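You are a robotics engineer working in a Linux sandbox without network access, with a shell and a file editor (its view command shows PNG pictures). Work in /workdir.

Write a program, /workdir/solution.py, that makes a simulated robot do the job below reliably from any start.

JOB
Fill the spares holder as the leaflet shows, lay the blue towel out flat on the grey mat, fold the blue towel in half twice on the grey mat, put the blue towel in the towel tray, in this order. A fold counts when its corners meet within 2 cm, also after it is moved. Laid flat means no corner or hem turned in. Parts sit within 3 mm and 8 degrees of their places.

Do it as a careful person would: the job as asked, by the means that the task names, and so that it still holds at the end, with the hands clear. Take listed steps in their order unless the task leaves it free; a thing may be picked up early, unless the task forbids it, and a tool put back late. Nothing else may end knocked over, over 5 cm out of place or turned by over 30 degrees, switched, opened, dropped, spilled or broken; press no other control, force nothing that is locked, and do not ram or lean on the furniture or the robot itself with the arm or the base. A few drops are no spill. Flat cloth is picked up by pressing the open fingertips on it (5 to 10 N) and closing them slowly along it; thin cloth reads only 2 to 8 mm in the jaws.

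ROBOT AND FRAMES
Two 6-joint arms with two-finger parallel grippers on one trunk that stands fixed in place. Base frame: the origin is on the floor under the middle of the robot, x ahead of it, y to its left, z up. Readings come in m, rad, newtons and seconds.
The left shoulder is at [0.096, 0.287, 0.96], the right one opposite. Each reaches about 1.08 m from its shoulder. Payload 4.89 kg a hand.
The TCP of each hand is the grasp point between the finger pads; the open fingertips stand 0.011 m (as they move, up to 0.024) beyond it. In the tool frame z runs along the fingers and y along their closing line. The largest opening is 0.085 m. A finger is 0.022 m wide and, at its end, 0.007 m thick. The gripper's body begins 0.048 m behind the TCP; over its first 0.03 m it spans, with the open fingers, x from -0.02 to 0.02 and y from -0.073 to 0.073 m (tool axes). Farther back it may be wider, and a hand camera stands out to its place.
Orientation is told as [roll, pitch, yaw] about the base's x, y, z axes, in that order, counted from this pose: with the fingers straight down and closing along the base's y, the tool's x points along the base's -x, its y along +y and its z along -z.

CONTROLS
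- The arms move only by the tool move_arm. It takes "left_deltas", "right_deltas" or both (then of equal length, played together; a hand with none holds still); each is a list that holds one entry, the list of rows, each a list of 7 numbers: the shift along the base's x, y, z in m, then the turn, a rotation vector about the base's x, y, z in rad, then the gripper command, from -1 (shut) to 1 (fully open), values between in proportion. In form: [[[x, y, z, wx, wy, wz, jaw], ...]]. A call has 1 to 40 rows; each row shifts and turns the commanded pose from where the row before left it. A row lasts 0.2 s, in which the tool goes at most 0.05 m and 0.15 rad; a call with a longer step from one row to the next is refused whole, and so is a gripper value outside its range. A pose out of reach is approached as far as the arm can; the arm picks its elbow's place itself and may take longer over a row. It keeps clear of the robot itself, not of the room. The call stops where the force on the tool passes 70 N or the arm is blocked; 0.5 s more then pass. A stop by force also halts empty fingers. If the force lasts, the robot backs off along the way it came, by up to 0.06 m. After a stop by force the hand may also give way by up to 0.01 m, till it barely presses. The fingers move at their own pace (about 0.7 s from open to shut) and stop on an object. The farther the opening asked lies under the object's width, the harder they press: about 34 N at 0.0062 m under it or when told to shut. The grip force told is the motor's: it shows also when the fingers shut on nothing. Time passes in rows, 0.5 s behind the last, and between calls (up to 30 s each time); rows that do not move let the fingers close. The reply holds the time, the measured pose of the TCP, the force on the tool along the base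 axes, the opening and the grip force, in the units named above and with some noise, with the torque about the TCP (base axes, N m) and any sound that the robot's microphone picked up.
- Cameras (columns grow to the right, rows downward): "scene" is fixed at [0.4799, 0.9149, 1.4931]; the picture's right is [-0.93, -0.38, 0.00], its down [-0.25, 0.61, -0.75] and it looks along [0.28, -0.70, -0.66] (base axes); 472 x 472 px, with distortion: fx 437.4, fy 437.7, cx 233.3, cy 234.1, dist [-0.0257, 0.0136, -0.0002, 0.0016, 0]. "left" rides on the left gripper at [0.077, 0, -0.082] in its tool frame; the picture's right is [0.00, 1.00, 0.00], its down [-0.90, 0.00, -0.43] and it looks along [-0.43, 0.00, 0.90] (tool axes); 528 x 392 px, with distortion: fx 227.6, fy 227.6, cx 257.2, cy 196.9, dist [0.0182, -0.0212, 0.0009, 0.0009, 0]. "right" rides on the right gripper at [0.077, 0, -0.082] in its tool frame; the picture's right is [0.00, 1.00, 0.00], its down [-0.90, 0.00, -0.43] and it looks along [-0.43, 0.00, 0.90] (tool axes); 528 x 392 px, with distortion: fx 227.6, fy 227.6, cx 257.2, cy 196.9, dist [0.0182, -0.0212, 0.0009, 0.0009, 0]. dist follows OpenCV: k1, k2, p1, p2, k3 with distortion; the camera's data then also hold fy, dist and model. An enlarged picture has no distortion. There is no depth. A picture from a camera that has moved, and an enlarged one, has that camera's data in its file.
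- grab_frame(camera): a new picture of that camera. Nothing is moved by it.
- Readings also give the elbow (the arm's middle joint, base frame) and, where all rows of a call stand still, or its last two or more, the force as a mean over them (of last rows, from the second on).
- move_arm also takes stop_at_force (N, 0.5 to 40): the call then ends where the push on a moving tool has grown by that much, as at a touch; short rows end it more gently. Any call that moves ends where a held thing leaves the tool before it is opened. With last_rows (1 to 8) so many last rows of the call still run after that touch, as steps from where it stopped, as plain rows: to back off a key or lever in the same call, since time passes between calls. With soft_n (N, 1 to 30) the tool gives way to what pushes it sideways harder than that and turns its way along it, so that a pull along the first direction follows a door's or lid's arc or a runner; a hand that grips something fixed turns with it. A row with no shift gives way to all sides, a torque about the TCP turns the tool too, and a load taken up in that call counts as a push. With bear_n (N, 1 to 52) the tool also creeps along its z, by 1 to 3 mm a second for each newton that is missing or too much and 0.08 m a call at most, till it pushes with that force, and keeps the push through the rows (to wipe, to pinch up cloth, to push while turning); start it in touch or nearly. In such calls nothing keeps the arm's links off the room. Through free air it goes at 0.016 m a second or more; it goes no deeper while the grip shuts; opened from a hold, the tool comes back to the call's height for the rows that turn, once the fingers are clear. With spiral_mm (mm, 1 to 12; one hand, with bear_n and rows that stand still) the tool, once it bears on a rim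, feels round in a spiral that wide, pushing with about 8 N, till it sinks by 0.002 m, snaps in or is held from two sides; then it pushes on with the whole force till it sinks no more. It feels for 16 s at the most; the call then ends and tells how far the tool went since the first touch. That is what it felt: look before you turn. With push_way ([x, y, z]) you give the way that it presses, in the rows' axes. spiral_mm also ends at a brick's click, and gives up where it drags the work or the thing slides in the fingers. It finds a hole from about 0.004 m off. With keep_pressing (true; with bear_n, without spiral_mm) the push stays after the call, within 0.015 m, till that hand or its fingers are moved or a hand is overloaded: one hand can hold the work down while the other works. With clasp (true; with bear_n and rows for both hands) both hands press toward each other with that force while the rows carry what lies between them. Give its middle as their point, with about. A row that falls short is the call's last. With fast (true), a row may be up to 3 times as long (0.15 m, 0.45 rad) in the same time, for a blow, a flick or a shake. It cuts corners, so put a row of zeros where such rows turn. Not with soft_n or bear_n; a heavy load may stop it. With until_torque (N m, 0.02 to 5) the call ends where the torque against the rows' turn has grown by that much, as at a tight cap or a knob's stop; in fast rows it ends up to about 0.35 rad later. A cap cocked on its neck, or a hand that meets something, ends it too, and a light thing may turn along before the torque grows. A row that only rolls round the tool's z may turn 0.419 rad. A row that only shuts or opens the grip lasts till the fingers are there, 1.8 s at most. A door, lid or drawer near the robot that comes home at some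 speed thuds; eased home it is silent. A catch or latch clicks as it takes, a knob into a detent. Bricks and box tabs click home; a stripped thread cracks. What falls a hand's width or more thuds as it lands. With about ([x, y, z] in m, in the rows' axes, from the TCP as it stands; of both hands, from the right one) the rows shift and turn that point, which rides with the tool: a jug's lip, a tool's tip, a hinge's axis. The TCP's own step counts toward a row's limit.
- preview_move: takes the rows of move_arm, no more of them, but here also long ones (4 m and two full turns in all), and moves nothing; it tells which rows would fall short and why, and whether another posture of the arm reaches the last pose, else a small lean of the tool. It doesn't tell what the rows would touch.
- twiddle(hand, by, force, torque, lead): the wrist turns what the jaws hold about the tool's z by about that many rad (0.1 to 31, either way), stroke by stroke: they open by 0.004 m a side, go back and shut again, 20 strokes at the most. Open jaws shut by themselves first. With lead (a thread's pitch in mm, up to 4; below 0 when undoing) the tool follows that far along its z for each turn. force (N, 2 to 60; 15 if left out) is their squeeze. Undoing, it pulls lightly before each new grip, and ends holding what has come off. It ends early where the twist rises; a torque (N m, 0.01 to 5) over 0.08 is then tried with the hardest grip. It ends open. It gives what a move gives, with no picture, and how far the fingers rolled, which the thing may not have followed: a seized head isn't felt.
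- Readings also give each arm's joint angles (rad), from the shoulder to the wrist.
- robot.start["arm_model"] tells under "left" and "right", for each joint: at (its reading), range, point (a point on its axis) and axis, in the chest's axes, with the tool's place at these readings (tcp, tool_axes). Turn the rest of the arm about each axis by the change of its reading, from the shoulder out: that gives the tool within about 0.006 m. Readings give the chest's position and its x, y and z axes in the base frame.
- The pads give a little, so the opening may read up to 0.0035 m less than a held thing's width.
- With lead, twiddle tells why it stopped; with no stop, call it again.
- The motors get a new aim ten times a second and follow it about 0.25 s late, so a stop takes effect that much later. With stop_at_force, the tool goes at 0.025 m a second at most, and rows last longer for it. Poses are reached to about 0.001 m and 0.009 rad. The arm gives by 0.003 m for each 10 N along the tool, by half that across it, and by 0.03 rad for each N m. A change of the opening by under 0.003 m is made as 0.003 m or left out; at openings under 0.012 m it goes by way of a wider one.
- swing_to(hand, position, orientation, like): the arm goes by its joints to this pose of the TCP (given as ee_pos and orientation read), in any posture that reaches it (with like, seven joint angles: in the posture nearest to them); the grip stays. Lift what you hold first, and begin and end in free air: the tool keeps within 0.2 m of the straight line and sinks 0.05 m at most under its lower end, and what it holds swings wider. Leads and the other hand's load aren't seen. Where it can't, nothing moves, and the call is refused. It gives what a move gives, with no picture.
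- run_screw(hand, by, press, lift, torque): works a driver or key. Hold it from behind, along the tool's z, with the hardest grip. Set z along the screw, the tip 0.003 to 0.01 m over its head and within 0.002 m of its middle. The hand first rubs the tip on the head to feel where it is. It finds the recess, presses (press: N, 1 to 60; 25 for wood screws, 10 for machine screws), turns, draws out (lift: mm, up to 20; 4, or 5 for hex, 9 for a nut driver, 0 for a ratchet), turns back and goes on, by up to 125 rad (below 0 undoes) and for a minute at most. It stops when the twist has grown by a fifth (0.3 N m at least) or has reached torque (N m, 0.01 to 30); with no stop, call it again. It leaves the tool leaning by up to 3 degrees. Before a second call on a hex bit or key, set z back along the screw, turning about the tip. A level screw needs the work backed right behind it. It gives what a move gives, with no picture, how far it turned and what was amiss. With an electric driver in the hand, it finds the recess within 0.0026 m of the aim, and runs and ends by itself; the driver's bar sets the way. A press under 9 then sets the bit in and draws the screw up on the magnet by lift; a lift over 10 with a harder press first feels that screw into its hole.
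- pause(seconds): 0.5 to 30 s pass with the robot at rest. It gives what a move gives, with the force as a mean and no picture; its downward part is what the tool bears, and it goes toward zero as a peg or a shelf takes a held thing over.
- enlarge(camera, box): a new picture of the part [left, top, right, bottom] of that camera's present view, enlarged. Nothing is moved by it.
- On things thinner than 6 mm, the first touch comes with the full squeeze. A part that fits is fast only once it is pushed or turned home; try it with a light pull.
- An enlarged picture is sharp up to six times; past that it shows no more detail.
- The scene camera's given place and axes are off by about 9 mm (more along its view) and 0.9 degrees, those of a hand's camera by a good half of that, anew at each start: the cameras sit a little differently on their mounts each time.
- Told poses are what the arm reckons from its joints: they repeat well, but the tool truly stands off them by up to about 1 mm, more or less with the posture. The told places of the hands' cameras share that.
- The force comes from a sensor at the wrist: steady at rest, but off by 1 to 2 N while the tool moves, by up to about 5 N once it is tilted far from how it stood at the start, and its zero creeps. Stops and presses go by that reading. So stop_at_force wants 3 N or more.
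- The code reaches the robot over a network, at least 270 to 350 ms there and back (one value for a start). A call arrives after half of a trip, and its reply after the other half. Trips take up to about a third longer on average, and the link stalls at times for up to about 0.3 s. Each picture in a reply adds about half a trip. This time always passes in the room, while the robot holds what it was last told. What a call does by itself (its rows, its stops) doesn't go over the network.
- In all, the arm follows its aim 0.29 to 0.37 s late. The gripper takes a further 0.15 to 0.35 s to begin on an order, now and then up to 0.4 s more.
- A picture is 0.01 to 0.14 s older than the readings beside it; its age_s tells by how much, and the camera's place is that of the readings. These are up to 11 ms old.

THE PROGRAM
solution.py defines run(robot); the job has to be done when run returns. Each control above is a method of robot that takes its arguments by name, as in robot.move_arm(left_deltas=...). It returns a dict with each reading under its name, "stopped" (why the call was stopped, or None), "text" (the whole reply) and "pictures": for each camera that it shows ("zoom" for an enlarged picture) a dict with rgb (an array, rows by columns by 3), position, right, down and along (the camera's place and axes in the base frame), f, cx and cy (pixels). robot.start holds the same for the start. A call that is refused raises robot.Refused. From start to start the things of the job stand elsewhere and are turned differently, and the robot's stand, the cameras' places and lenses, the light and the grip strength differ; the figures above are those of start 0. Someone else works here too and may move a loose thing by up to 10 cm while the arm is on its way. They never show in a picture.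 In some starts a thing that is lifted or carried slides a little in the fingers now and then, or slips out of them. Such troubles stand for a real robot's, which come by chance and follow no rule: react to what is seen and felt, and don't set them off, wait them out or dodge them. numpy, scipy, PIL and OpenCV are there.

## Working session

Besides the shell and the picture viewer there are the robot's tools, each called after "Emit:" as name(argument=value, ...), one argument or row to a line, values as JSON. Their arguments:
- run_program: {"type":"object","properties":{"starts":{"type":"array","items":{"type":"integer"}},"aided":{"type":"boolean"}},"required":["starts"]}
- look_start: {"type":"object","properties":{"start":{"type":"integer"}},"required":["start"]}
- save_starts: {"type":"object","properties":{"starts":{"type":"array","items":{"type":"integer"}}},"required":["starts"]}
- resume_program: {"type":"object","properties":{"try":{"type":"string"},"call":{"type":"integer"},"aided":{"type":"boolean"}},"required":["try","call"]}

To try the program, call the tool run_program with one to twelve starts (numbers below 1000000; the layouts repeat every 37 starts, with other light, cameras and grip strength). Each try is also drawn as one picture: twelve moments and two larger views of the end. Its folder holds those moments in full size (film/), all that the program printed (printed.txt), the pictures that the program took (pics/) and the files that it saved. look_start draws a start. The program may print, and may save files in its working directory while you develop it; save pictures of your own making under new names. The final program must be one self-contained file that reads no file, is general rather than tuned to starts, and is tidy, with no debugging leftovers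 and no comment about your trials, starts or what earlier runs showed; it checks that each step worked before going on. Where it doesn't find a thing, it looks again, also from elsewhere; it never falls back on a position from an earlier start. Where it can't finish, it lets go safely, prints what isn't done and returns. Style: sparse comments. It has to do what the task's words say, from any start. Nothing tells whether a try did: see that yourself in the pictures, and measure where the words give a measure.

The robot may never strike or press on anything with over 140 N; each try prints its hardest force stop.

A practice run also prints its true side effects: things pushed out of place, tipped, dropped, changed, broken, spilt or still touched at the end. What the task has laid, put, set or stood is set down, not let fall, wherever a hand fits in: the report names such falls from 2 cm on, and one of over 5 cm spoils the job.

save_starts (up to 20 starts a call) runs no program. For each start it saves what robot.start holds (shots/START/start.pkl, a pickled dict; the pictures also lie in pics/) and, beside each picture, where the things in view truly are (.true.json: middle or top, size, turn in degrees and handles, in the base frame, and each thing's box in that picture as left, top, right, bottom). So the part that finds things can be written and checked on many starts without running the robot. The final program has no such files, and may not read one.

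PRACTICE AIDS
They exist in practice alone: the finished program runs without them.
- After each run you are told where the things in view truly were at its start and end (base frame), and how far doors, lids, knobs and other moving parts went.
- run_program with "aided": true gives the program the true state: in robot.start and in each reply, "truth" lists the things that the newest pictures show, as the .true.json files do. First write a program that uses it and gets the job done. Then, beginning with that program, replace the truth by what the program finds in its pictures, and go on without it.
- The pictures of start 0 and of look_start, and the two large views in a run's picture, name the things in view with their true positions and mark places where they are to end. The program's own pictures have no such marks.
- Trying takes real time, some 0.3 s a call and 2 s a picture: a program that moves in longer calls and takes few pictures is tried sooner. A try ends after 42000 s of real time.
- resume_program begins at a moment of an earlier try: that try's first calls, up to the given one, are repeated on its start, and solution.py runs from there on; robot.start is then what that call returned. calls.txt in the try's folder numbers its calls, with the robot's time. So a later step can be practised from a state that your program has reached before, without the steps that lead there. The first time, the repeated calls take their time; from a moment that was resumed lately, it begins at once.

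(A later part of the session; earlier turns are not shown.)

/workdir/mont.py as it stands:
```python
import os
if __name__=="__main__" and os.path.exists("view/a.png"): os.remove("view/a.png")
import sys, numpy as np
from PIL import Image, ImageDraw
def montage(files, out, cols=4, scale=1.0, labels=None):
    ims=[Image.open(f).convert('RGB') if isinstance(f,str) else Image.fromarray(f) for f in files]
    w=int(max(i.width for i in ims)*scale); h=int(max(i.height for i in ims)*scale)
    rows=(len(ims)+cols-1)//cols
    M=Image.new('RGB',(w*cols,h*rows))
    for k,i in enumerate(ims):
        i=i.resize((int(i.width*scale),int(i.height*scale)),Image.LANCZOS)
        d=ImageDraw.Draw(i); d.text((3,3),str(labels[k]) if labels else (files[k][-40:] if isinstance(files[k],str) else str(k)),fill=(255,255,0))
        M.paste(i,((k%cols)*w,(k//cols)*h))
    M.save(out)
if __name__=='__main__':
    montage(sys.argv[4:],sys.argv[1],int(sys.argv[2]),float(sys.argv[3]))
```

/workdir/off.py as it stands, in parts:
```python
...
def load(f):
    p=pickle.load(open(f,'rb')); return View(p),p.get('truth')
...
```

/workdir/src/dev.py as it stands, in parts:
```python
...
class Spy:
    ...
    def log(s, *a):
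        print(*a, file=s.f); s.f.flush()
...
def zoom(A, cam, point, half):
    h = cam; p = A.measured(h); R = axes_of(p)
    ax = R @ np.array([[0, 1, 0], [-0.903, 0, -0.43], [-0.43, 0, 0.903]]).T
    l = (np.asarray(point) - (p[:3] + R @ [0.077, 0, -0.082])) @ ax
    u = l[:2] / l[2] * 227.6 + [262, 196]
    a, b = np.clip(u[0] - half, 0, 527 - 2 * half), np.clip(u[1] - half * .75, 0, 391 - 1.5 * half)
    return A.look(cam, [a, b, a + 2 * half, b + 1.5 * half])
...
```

Emit:
run_program(
  starts=[2,3,5,9,10,11],
  aided=true,
)

```text
start 2: the program ran to its end; ended at 641 s after 243 calls; force stops 0; side effects: sk jumbo1 broken; picture: runs/019_start2/film.png
truly, at the start (base frame, m): wide torch cup middle [0.691, 0.378, 0.764], turned 5.0 degrees; wide torch cup middle [0.74, 0.31, 0.764], turned 121.0 degrees; gas lens middle [0.687, 0.176, 0.762], turned -89.0 degrees; gas lens middle [0.745, 0.41, 0.762], turned 42.0 degrees; gas lens middle [0.811, 0.25, 0.762], turned -147.0 degrees; small torch cup middle [0.686, 0.48, 0.763], turned 91.0 degrees; small torch cup middle [0.704, 0.261, 0.763], turned 88.0 degrees; small torch cup middle [0.786, 0.367, 0.763], turned -111.0 degrees; torch back cap middle [0.65, 0.194, 0.761], turned -32.0 degrees; torch back cap middle [0.757, 0.25, 0.761], turned -45.0 degrees; blue towel middle [0.702, -0.398, 0.757], its own corners [[0.681, -0.404, 0.741], [0.647, -0.457, 0.762], [0.685, -0.388, 0.776], [0.777, -0.312, 0.741]], 26% lying open; grey mat top [0.821, -0.05, 0.744], turned -90.0 degrees; towel tray top [0.973, -0.377, 0.744], turned -89.0 degrees; towel tray middle [0.973, -0.377, 0.755], turned -89.0 degrees
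truly, at the end (base frame, m): wide torch cup middle [0.682, -0.002, 0.759], turned -33.0 degrees; wide torch cup middle [-1.317, -4.139, -60.016], turned 102.0 degrees; gas lens middle [0.687, 0.176, 0.762], turned -89.0 degrees; gas lens middle [0.745, 0.41, 0.762], turned 42.0 degrees; gas lens middle [0.811, 0.25, 0.762], turned -147.0 degrees; small torch cup middle [0.711, 0.475, 0.749], turned 148.0 degrees; small torch cup middle [0.704, 0.261, 0.763], turned 88.0 degrees; small torch cup middle [0.786, 0.367, 0.763], turned -111.0 degrees; torch back cap middle [0.65, 0.194, 0.761], turned -32.0 degrees; torch back cap middle [0.757, 0.229, 0.748], turned 1.0 degrees; blue towel middle [0.702, -0.398, 0.757], its own corners [[0.681, -0.404, 0.741], [0.647, -0.457, 0.762], [0.685, -0.388, 0.776], [0.777, -0.312, 0.741]], 26% lying open; grey mat top [0.821, -0.05, 0.744], turned -90.0 degrees; towel tray top [0.973, -0.377, 0.744], turned -89.0 degrees; leaflet middle [1.137, 0.177, 0.873], turned -91.0 degrees
holder: the wide cup did not go into its hole
holder: the fingers met something beside the wide cup
holder: the wide cup is not in the fingers
holder: the fingers met something beside the wide cup
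holder: the fingers met something beside the wide cup
holder: the fingers met something beside the wide cup
holder: the wide cup is not in the fingers
holder: the fingers met something beside the wide cup
holder: the wide cup is not in the fingers
holder: the fingers met something beside the wide cup
holder: the wide cup is not in the fingers
holder: the left hand can't reach [1.04 0.15]
holder: the wide cup is not in the fingers
the spares holder is not filled

start 3: the program ran to its end; ended at 440 s after 192 calls; force stops 0; side effects: none; picture: runs/019_start3/film.png
truly, at the start (base frame, m): wide torch cup middle [0.662, 0.274, 0.764], turned -68.0 degrees; wide torch cup middle [0.731, 0.523, 0.764], turned 66.0 degrees; gas lens middle [0.725, 0.305, 0.762], turned 122.0 degrees; gas lens middle [0.61, 0.211, 0.762], turned -109.0 degrees; gas lens middle [0.658, 0.331, 0.762], turned 57.0 degrees; small torch cup middle [0.649, 0.453, 0.763], turned 165.0 degrees; small torch cup middle [0.769, 0.317, 0.763], turned -27.0 degrees; small torch cup middle [0.716, 0.444, 0.763], turned -19.0 degrees; torch back cap middle [0.707, 0.401, 0.761], turned -24.0 degrees; torch back cap middle [0.749, 0.372, 0.761], turned 107.0 degrees; blue towel middle [0.718, -0.394, 0.757], its own corners [[0.696, -0.399, 0.741], [0.7, -0.478, 0.745], [0.681, -0.431, 0.778], [0.807, -0.306, 0.741]], 28% lying open; grey mat top [0.821, 0.0, 0.744], turned -90.0 degrees; towel tray top [0.971, -0.345, 0.744], turned -90.0 degrees
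truly, at the end (base frame, m): wide torch cup middle [0.895, 0.375, 0.769], turned -105.0 degrees; wide torch cup middle [0.895, 0.423, 0.769], turned 62.0 degrees; gas lens middle [0.895, 0.288, 0.767], turned 122.0 degrees; gas lens middle [0.895, 0.329, 0.767], turned -94.0 degrees; gas lens middle [0.895, 0.246, 0.767], turned 64.0 degrees; small torch cup middle [0.847, 0.335, 0.769], turned 156.0 degrees; small torch cup middle [0.847, 0.423, 0.769], turned -19.0 degrees; small torch cup middle [0.847, 0.379, 0.769], turned -10.0 degrees; torch back cap middle [0.847, 0.245, 0.766], turned 43.0 degrees; torch back cap middle [0.847, 0.29, 0.766], turned 42.0 degrees; blue towel middle [0.718, -0.394, 0.757], its own corners [[0.696, -0.399, 0.741], [0.7, -0.478, 0.745], [0.681, -0.431, 0.778], [0.807, -0.306, 0.741]], 28% lying open; grey mat top [0.821, 0.0, 0.744], turned -90.0 degrees; towel tray top [0.971, -0.345, 0.744], turned -90.0 degrees
the wide cup is no longer where it was
holder: the wide cup did not go into its hole
filled

start 5: the program ran to its end; ended at 660 s after 284 calls; force stops 0; side effects: none; picture: runs/019_start5/film.png
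truly, at the start (base frame, m): wide torch cup middle [0.688, 0.378, 0.764], turned -140.0 degrees; wide torch cup middle [0.77, 0.372, 0.764], turned -141.0 degrees; gas lens middle [0.695, 0.294, 0.762], turned -126.0 degrees; gas lens middle [0.76, 0.29, 0.762], turned 47.0 degrees; gas lens middle [0.643, 0.293, 0.762], turned -179.0 degrees; small torch cup middle [0.713, 0.425, 0.763], turned -87.0 degrees; small torch cup middle [0.88, 0.569, 0.763], turned -69.0 degrees; small torch cup middle [0.681, 0.492, 0.763], turned 134.0 degrees; torch back cap middle [0.73, 0.52, 0.761], turned 12.0 degrees; torch back cap middle [0.774, 0.54, 0.761], turned 45.0 degrees; blue towel middle [0.727, -0.348, 0.756], its own corners [[0.704, -0.353, 0.741], [0.71, -0.423, 0.752], [0.696, -0.379, 0.766], [0.826, -0.274, 0.741]], 29% lying open; grey mat top [0.821, 0.05, 0.744], turned -90.0 degrees; towel tray top [0.971, -0.295, 0.744], turned -90.0 degrees
truly, at the end (base frame, m): wide torch cup middle [0.895, 0.473, 0.769], turned -133.0 degrees; wide torch cup middle [0.895, 0.424, 0.769], turned 73.0 degrees; gas lens middle [0.895, 0.296, 0.767], turned -124.0 degrees; gas lens middle [0.895, 0.38, 0.767], turned 64.0 degrees; gas lens middle [0.895, 0.338, 0.767], turned -173.0 degrees; small torch cup middle [0.847, 0.385, 0.769], turned -89.0 degrees; small torch cup middle [0.847, 0.473, 0.769], turned -75.0 degrees; small torch cup middle [0.847, 0.429, 0.769], turned 128.0 degrees; torch back cap middle [0.847, 0.34, 0.766], turned -22.0 degrees; torch back cap middle [0.848, 0.296, 0.766], turned 46.0 degrees; blue towel middle [0.727, -0.348, 0.756], its own corners [[0.704, -0.353, 0.741], [0.71, -0.423, 0.752], [0.696, -0.379, 0.766], [0.826, -0.274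, 0.741]], 29% lying open; grey mat top [0.821, 0.05, 0.744], turned -90.0 degrees; towel tray top [0.971, -0.295, 0.744], turned -90.0 degrees
holder: the fingers met something beside the wide cup
holder: the fingers met something beside the wide cup
holder: the fingers met something beside the wide cup
holder: the fingers met something beside the wide cup
holder: the fingers met something beside the wide cup
holder: the fingers met something beside the wide cup
holder: the fingers met something beside the wide cup
filled

start 9: the program ran to its end; ended at 880 s after 359 calls; force stops 0; side effects: none; picture: runs/019_start9/film.png
truly, at the start (base frame, m): wide torch cup middle [0.809, 0.452, 0.764], turned 16.0 degrees; wide torch cup middle [0.639, 0.214, 0.764], turned 86.0 degrees; gas lens middle [0.701, 0.32, 0.762], turned -171.0 degrees; gas lens middle [0.759, 0.366, 0.762], turned 137.0 degrees; gas lens middle [0.697, 0.508, 0.762], turned 137.0 degrees; small torch cup middle [0.652, 0.315, 0.763], turned -34.0 degrees; small torch cup middle [0.719, 0.279, 0.763], turned -32.0 degrees; small torch cup middle [0.697, 0.184, 0.763], turned 146.0 degrees; torch back cap middle [0.783, 0.27, 0.761], turned 87.0 degrees; torch back cap middle [0.762, 0.195, 0.761], turned 42.0 degrees; blue towel middle [0.739, -0.404, 0.757], its own corners [[0.717, -0.408, 0.741], [0.687, -0.466, 0.755], [0.683, -0.451, 0.759], [0.837, -0.312, 0.741]], 26% lying open; grey mat top [0.821, -0.05, 0.744], turned -90.0 degrees; towel tray top [0.971, -0.395, 0.744], turned -90.0 degrees
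truly, at the end (base frame, m): wide torch cup middle [0.895, 0.372, 0.769], turned 10.0 degrees; wide torch cup middle [0.896, 0.325, 0.769], turned 49.0 degrees; gas lens middle [0.895, 0.238, 0.767], turned -155.0 degrees; gas lens middle [0.683, -0.001, 0.755], turned -33.0 degrees; gas lens middle [0.895, 0.28, 0.767], turned 130.0 degrees; small torch cup middle [0.652, 0.315, 0.763], turned -34.0 degrees; small torch cup middle [0.719, 0.279, 0.763], turned -32.0 degrees; small torch cup middle [0.695, 0.192, 0.764], turned 144.0 degrees; torch back cap middle [0.783, 0.27, 0.761], turned 87.0 degrees; torch back cap middle [0.762, 0.195, 0.761], turned 42.0 degrees; blue towel middle [0.739, -0.404, 0.757], its own corners [[0.717, -0.408, 0.741], [0.687, -0.466, 0.755], [0.683, -0.451, 0.759], [0.837, -0.312, 0.741]], 26% lying open; grey mat top [0.821, -0.05, 0.744], turned -90.0 degrees; towel tray top [0.971, -0.395, 0.744], turned -90.0 degrees
the spares holder is not filled

start 10: the program ran to its end; ended at 627 s after 274 calls; force stops 0; side effects: none; picture: runs/019_start10/film.png
truly, at the start (base frame, m): wide torch cup middle [0.689, 0.389, 0.764], turned 172.0 degrees; wide torch cup middle [0.741, 0.451, 0.764], turned 10.0 degrees; gas lens middle [0.707, 0.284, 0.762], turned 6.0 degrees; gas lens middle [0.858, 0.496, 0.762], turned -151.0 degrees; gas lens middle [0.779, 0.27, 0.762], turned 70.0 degrees; small torch cup middle [0.723, 0.338, 0.763], turned 122.0 degrees; small torch cup middle [0.731, 0.377, 0.763], turned 90.0 degrees; small torch cup middle [0.651, 0.24, 0.763], turned -68.0 degrees; torch back cap middle [0.652, 0.329, 0.761], turned -102.0 degrees; torch back cap middle [0.687, 0.466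, 0.761], turned -123.0 degrees; blue towel middle [0.738, -0.354, 0.757], its own corners [[0.721, -0.36, 0.741], [0.684, -0.41, 0.756], [0.687, -0.392, 0.76], [0.81, -0.264, 0.741]], 25% lying open; grey mat top [0.821, 0.0, 0.744], turned -90.0 degrees; towel tray top [0.973, -0.331, 0.744], turned -90.0 degrees; towel tray middle [0.973, -0.331, 0.755], turned -90.0 degrees
truly, at the end (base frame, m): wide torch cup middle [0.895, 0.423, 0.769], turned -177.0 degrees; wide torch cup middle [0.896, 0.374, 0.769], turned 110.0 degrees; gas lens middle [0.895, 0.246, 0.767], turned 15.0 degrees; gas lens middle [0.895, 0.329, 0.767], turned -163.0 degrees; gas lens middle [0.894, 0.288, 0.767], turned 72.0 degrees; small torch cup middle [0.847, 0.379, 0.769], turned 145.0 degrees; small torch cup middle [0.847, 0.334, 0.769], turned -163.0 degrees; small torch cup middle [0.847, 0.422, 0.769], turned -51.0 degrees; torch back cap middle [0.69, 0.058, 0.765], turned 73.0 degrees; torch back cap middle [0.847, 0.289, 0.766], turned -136.0 degrees; blue towel middle [0.738, -0.354, 0.757], its own corners [[0.721, -0.36, 0.741], [0.684, -0.41, 0.756], [0.687, -0.392, 0.76], [0.81, -0.264, 0.741]], 25% lying open; grey mat top [0.821, 0.0, 0.744], turned -90.0 degrees; towel tray top [0.973, -0.331, 0.744], turned -90.0 degrees
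holder: the wide cup is no longer where it was
holder: the wide cup is no longer where it was
holder: no back cap was found
holder: no back cap was found
holder: no back cap was found
holder: no back cap was found
holder: no back cap was found
holder: no back cap was found
holder: no back cap was found
holder: no back cap was found
holder: no back cap was found
the spares holder is not filled

start 11: the program ran to its end; ended at 585 s after 235 calls; force stops 0; side effects: none; picture: runs/019_start11/film.png
truly, at the start (base frame, m): wide torch cup middle [0.916, 0.502, 0.764], turned 17.0 degrees; wide torch cup middle [0.635, 0.382, 0.764], turned 23.0 degrees; gas lens middle [0.654, 0.265, 0.762], turned 2.0 degrees; gas lens middle [0.754, 0.248, 0.762], turned 51.0 degrees; gas lens middle [0.727, 0.38, 0.762], turned 128.0 degrees; small torch cup middle [0.684, 0.41, 0.763], turned -1.0 degrees; small torch cup middle [0.761, 0.293, 0.763], turned -43.0 degrees; small torch cup middle [0.72, 0.337, 0.763], turned -170.0 degrees; torch back cap middle [0.652, 0.226, 0.761], turned 134.0 degrees; torch back cap middle [0.752, 0.465, 0.761], turned -42.0 degrees; blue towel middle [0.727, -0.34, 0.757], its own corners [[0.705, -0.339, 0.741], [0.665, -0.396, 0.755], [0.669, -0.358, 0.768], [0.821, -0.258, 0.741]], 26% lying open; grey mat top [0.821, 0.0, 0.744], turned -90.0 degrees; towel tray top [0.971, -0.345, 0.744], turned -90.0 degrees
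truly, at the end (base frame, m): wide torch cup middle [0.895, 0.423, 0.769], turned 12.0 degrees; wide torch cup middle [0.895, 0.374, 0.769], turned -13.0 degrees; gas lens middle [0.69, 0.06, 0.788], turned -21.0 degrees; gas lens middle [0.683, 0.047, 0.755], turned -29.0 degrees; gas lens middle [0.715, 0.087, 0.755], turned 143.0 degrees; small torch cup middle [0.684, 0.41, 0.763], turned -1.0 degrees; small torch cup middle [0.761, 0.293, 0.763], turned -43.0 degrees; small torch cup middle [0.72, 0.337, 0.763], turned -170.0 degrees; torch back cap middle [0.637, 0.232, 0.748], turned 83.0 degrees; torch back cap middle [0.752, 0.465, 0.761], turned -42.0 degrees; blue towel middle [0.727, -0.34, 0.757], its own corners [[0.705, -0.339, 0.741], [0.665, -0.396, 0.755], [0.669, -0.358, 0.768], [0.821, -0.258, 0.741]], 26% lying open; grey mat top [0.821, 0.0, 0.744], turned -90.0 degrees; towel tray top [0.971, -0.345, 0.744], turned -90.0 degrees
holder: the gas lens did not go into its hole
holder: the gas lens did not go into its hole
holder: the gas lens did not go into its hole
holder: no gas lens was found
holder: no gas lens was found
holder: no gas lens was found
holder: no gas lens was found
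holder: no gas lens was found
holder: no gas lens was found
holder: no gas lens was found
holder: no gas lens was found
holder: no gas lens was found
holder: no gas lens was found
the spares holder is not filled
```

```bash
cd /workdir && cat > lg.sh <<'E'
#!/bin/bash
sed -E 's/move_arm//; s/grab_frame/pic/; s/wall [0-9]+ //; s/, /,/g; s/ towel \[\[.*//; s/'"'"'//g; s/,up,\)/)/g' runs/$1*/log.txt | cut -c1-${2:-170}
E
./lg.sh 019_start2 260 | grep -B12 -A9 -m1 'did not go'; echo; ./lg.sh 019_start11 230| grep -B9 -A1 -m1 'did not go';  echo; ./lg.sh 019_start3 230| grep -B7 -m1 'did not go'; grep -h '# sunk' runs/019*/log.txt | awk '{print $NF}' | tr -d ']' | sort -n | tr '\n' ' '
```

```text
# pick 49 wide cup [0.6921 0.3789 0.7402] 0.6112 0.0144 [0.018 0.03  0.   ] -0.0665 -0.0561 err [-1.1,-0.9]
50  t 106.3 | l [0.6921,0.3796,0.8204] F [0.1,0.3,0.5] w 0.0372 
51  t 109.0 | l [0.6917,0.3795,0.7807] F [0.0,0.3,0.7] w 0.0372 {stop_at_force: 5}
52  t 110.8 | l [0.6917,0.3795,0.7808] F [0.0,0.0,1.1] w 0.0295 
# held 52 0.0295 0.03
53  t 113.6 | l [0.8954,0.373,0.8466] F [-0.2,-0.1,0.2] w 0.0295 
54 enlarge
# hole 54 [-0.7  0.3  0. ] slide -0.8 0.4906 0.0295
55  t 116.0 | l [0.8948,0.3741,0.804] F [0.5,-0.1,0.6] w 0.0295 
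56  t 119.1 | l [0.895,0.3739,0.7947] F [-0.1,-0.3,0.2] w 0.0295 {bear_n: 6,push_way: [0,0,-1]}
57  t 125.5 | l [0.8966,0.3735,0.7859] F [-0.5,0.4,1.2] w 0.0295 {bear_n: 10,push_way: [0,0,-1],spiral_mm: 4} STOP stopped in row 8 (left hand): it sank and bears again,or is held from two sides; the commanded pose is now the measured one
# sunk 57 [-1.1  -0.1  13.49]
# trouble 57 the wide cup did not go into its hole
58  t 129.6 | l [0.6895,0.0104,0.8653] F [0.1,0.0,-0.2] w 0.0293 
59  t 131.3 | l [0.6902,0.0106,0.8155] F [0.0,0.0,0.2] w 0.0293 
60  t 135.5 | l [0.6901,0.0106,0.7904] F [0.2,-0.6,0.5] w 0.0293 {bear_n: 5,push_way: [0,0,-1]}
61  t 137.8 | l [0.6904,0.0104,0.8494] F [0.1,0.0,-0.4] w 0.0353 
62  t 140.4 | l [0.6794,0.33,1.0005] F [-0.3,-0.7,0.2] w 0.0852 
63 enlarge
64  t 144.3 | l [0.7801,0.1491,1.0003] F [0.0,-0.3,0.5] w 0.0852 
65 enlarge
66  t 149.8 | l [0.749,0.4288,1.0005] F [-0.3,-0.1,0.1] w 0.0852 

73  t 173.9 | l [0.7551,0.2484,0.7925] F [-0.9,-0.2,0.8] w 0.0293 {stop_at_force: 5}
74  t 175.7 | l [0.7551,0.2483,0.7927] F [-0.9,-0.3,0.7] w 0.01 
# held 74 0.01 0.0095
75  t 178.3 | l [0.8957,0.3301,0.858] F [-0.9,-0.2,0.8] w 0.01 
76 enlarge
# hole 76 [-0.4  0.1  0. ] slide 0.4 0.8244 0.01
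77  t 180.7 | l [0.8957,0.3301,0.8156] F [-0.2,0.0,0.2] w 0.01 
78  t 183.7 | l [0.8955,0.33,0.7995] F [-0.5,0.0,0.4] w 0.01 {bear_n: 6,push_way: [0,0,-1]}
# sunk 78 [-0.1   0.8  11.91]
# trouble 78 the gas lens did not go into its hole
79  t 187.1 | l [0.6888,0.0603,0.8656] F [-0.4,0.2,-0.1] w 0.01 

58  t 120.5 | l [0.8962,0.3757,0.8468] F [-1.2,0.6,-1.0] w 0.0297 
59 enlarge
# hole 59 [-0.1  0.3  0. ] slide -0.7 0.5004 0.0297
60  t 123.0 | l [0.8965,0.3761,0.8038] F [-0.4,0.3,0.5] w 0.0297 
61  t 126.0 | l [0.8963,0.3753,0.7891] F [-0.4,-0.8,-0.2] w 0.0297 {bear_n: 6,push_way: [0,0,-1]}
62  t 133.6 | l [0.8958,0.3735,0.7862] F [-0.8,0.5,0.8] w 0.0297 {bear_n: 10,push_way: [0,0,-1],spiral_mm: 4} STOP stopped in row 8 (left hand): it sank and bears again,or is held from two sides; the commanded pose is now the meas
# sunk 62 [ 0.2   2.3  12.94]
# trouble 62 the wide cup did not go into its hole
9.29 10.14 11.61 11.91 12.59 12.94 13.04 13.06 13.1 13.16 13.16 13.21 13.21 13.24 13.29 13.34 13.34 13.39 13.39 13.44 13.49 13.49 13.49 13.64 13.64 13.7 13.81 13.81 13.91 14.01 14.09 14.15 14.19 14.2 14.29 14.31 14.41 14.45 14.61 14.79 
```

```bash
cd /workdir && for s in 5 9; do echo == $s; ./lg.sh 019_start$s 200 | grep -E '^# (pick|trouble|parts|held)' | sed -n '7,22p'; done; ./lg.sh 019_start9 200 | grep -A14 'pick.*gas lens.*\] err' | tail -16
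```

```text
== 5
# pick 49 wide cup [0.6879 0.3782 0.7399] 0.7456 0.0139 [0.018 0.03  0.   ] -0.0666 0.063 err [0.1,-0.2]
# held 52 0.03 0.03
# pick 59 wide cup [0.78   0.3107 0.7549] 0.8094 [ 0.5   -0.866  0.   ] err [4.0,-9.7]
# trouble 61 the fingers met something beside the wide cup
# parts 70 [(s,0.92),(s,0.82),(s,0.82),(w,0.71,LYING,),(b,0.67),(g,0.67),(g,0.66),(w,0.66,LYING,[-247.2,52.3]),(b,0.63,LYING,),(w,0.62,LYING,[-153.0,-7.0]),(w,0.62,LYING,[-140.2,133.7]),(g,0.61),(w,0.
# pick 72 wide cup [0.78   0.3087 0.7549] 0.936 [ 0.5   -0.866  0.   ] err [4.0,-7.7]
# trouble 74 the fingers met something beside the wide cup
# parts 83 [(s,0.92),(s,0.83),(s,0.81),(w,0.77,LYING,),(g,0.68),(b,0.67),(w,0.66,LYING,[-249.2,50.3]),(g,0.66),(b,0.64,LYING,),(w,0.62,LYING,[-140.2,131.7]),(w,0.62,LYING,[-143.0,-7.0]),(g,0.6),(w,0.5
# pick 85 wide cup [0.78   0.3067 0.7549] 0.941 [ 0.5   -0.866  0.   ] err [4.0,-5.7]
# trouble 87 the fingers met something beside the wide cup
# parts 96 [(s,0.92),(s,0.84),(w,0.82,LYING,[2.0,-3.7]),(s,0.81),(b,0.69),(g,0.68),(g,0.67),(w,0.66,LYING,[-247.2,50.3]),(b,0.66,LYING,),(w,0.62,LYING,[-144.3,3.0]),(w,0.62,LYING,[-142.2,133.7]),(g,0.
# pick 98 wide cup [0.782  0.3067 0.7549] 0.9435 [ 0.5   -0.866  0.   ] err [2.0,-5.7]
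# trouble 100 the fingers met something beside the wide cup
# parts 109 [(s,0.93),(w,0.84,LYING,),(s,0.84),(s,0.83),(b,0.7),(w,0.68,LYING,[-144.3,-2.2]),(g,0.68),(g,0.68),(w,0.66,LYING,[-249.2,48.3]),(b,0.64,LYING,),(w,0.62,LYING,[-142.2,133.7]),(g,0.6),(w,0.5
# pick 111 wide cup [0.78   0.3087 0.7549] 0.9424 [ 0.5   -0.866  0.   ] err [4.0,-7.7]
# trouble 113 the fingers met something beside the wide cup
== 9
# pick 49 wide cup [0.8093 0.4523 0.7401] 0.7353 0.0144 [0.018 0.03  0.   ] 0.0426 -0.0567 err [-0.3,-0.3]
# held 52 0.0295 0.03
# pick 59 wide cup [0.6396 0.214  0.7401] 0.7194 0.0115 [0.018 0.03  0.   ] -0.3411 -0.9866 err [-0.6,-0.0]
# held 62 0.0295 0.03
# pick 69 gas lens [0.6978 0.5084 0.7401] 0.8278 0.0129 [0.029  0.0095 0.    ] 0.1401 0.008 err [-0.8,-0.4]
# held 72 0.01 0.0095
# pick 79 gas lens [0.7012 0.3207 0.7401] 0.864 0.0138 [0.029  0.0095 0.    ] -0.3259 -0.0402 err [-0.2,-0.7]
# held 82 0.01 0.0095
# pick 89 gas lens [0.7572 0.4333 0.7511] 0.6537 [0.2588 0.9659 0.    ] err [0.8,1.7]
# held 92 0.022 0.022
# parts 107 [(s,0.84),(s,0.83),(s,0.83),(b,0.79),(b,0.75),(g,0.51,LYING,)] [0.0515 0.3342] 0.0
# pick 109 gas lens [0.6933 0.008  0.7551] 0.6396 [ 0.866 -0.5    0.   ] err [-4.3,1.0]
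# held 112 0.0215 0.022
# parts 127 [(s,0.84),(s,0.83),(s,0.83),(b,0.81),(b,0.78),(g,0.72,LYING,)] [0.0515 0.3342] 0.0
# pick 129 gas lens [0.684  0.0027 0.7551] 0.6253 [-0.5   -0.866  0.   ] err [-1.0,-2.7]
# held 132 0.0215 0.022
340  t 832.8 | l [0.6793,0.3296,0.9987] F [0.3,0.4,0.1] w 0.0853 
341 enlarge
342  t 836.5 | l [0.7793,0.1488,0.9988] F [-0.4,0.7,-0.3] w 0.0853 
--
# pick 349 gas lens [0.6933 0.006  0.7551] 0.6645 [ 0.866 -0.5    0.   ] err [-3.3,3.0]
350  t 851.8 | l [0.6872,0.009,0.8206] F [0.0,0.8,0.3] w 0.0293 
351  t 855.0 | l [0.6873,0.009,0.7689] F [-0.3,0.4,0.5] w 0.0293 {stop_at_force: 5}
352  t 856.9 | l [0.6873,0.009,0.769] F [-0.2,0.1,0.7] w 0.022 
# held 352 0.022 0.022
353  t 860.9 | l [0.6897,0.0091,0.8566] F [-0.1,0.3,-0.3] w 0.022 
354  t 862.7 | l [0.6897,0.0092,0.7803] F [0.5,0.5,-0.7] w 0.022 
355  t 865.4 | l [0.6899,0.009,0.7691] F [-2.2,1.4,6.2] w 0.022 {bear_n: 4,push_way: [0,0,-1]}
356  t 870.8 | l [0.7008,0.0266,0.7666] F [2.4,3.4,4.2] w 0.0215 
357  t 874.5 | l [0.6822,-0.0017,0.7866] F [-2.0,0.5,-0.5] w 0.0215 
358  t 877.9 | l [0.6825,-0.0015,0.773] F [-2.0,1.2,2.5] w 0.0215 {bear_n: 4,push_way: [0,0,-1]}
359  t 880.1 | l [0.6822,-0.0016,0.8429] F [-1.8,0.4,-0.5] w 0.0275 
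```

```bash
cd /workdir && ./lg.sh 019_start5 150 | grep -A3 'pick 59'; ./lg.sh 019_start2 130 | grep -E '^# (pick|trouble)' | sed -n '5,16p'; python3 - <<'E'
import pickle,glob,numpy as np
from mont import montage
fs=[glob.glob(f'runs/019_start{s}/p{n:03d}*')[0] for s,n in ((5,59),(5,63),(9,89),(9,109),(9,129))]+sorted(glob.glob('runs/019_start10/p[0-9]*zoom.pkl'))[-4::3]+sorted(glob.glob('runs/019_start11/p[0-9]*zoom.pkl'))[-1:] if glob.glob('runs/019_start5/p063*') else [glob.glob(f'runs/019_start{s}/p{n:03d}*')[0] for s,n in ((5,59),(5,64),(9,89),(9,109),(9,129))]+sorted(glob.glob('runs/019_start10/p[0-9]*zoom.pkl'))[-3::2]+sorted(glob.glob('runs/019_start11/p[0-9]*zoom.pkl'))[-1:]
montage([np.ascontiguousarray(pickle.load(open(f,'rb'))['rgb'][::-1,::-1]) for f in fs],'view/a.png',4,0.65,[f[9:] for f in fs])
E
```

```text
# pick 59 wide cup [0.78   0.3107 0.7549] 0.8094 [ 0.5   -0.866  0.   ] err [4.0,-9.7]
60  t 126.7 | l [0.7762,0.3161,0.8194] F [0.4,-0.5,-0.9] w 0.0364 
61  t 129.3 | l [0.7764,0.3166,0.7894] F [0.0,-0.5,0.7] w 0.0367 {stop_at_force: 5} STOP stopped in row 9 (left hand): the force on the tool changed b
# trouble 61 the fingers met something beside the wide cup
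# pick 71 wide cup [1.03 0.38 0.76] 0.6076 [1. 0. 0.] err [-258.0,-115.0]
# trouble 73 the fingers met something beside the wide cup
# pick 84 wide cup [1.02 0.37 0.76] 0.5032 [0.9659 0.2588 0.    ] err [-245.3,-110.2]
# trouble 88 the wide cup is not in the fingers
# pick 99 wide cup [1.04 0.38 0.76] 0.6026 [0.9659 0.2588 0.    ] err [-267.3,-116.2]
# trouble 101 the fingers met something beside the wide cup
# pick 112 wide cup [1.04 0.38 0.76] 0.5895 [1. 0. 0.] err [-262.0,-119.0]
# trouble 114 the fingers met something beside the wide cup
# pick 125 wide cup [1.04 0.37 0.76] 0.6026 [0.9659 0.2588 0.    ] err [-259.3,-110.2]
# trouble 127 the fingers met something beside the wide cup
# pick 138 wide cup [1.03 0.37 0.76] 0.5075 [0.9659 0.2588 0.    ] err [-251.3,-110.2]
# trouble 142 the wide cup is not in the fingers
```

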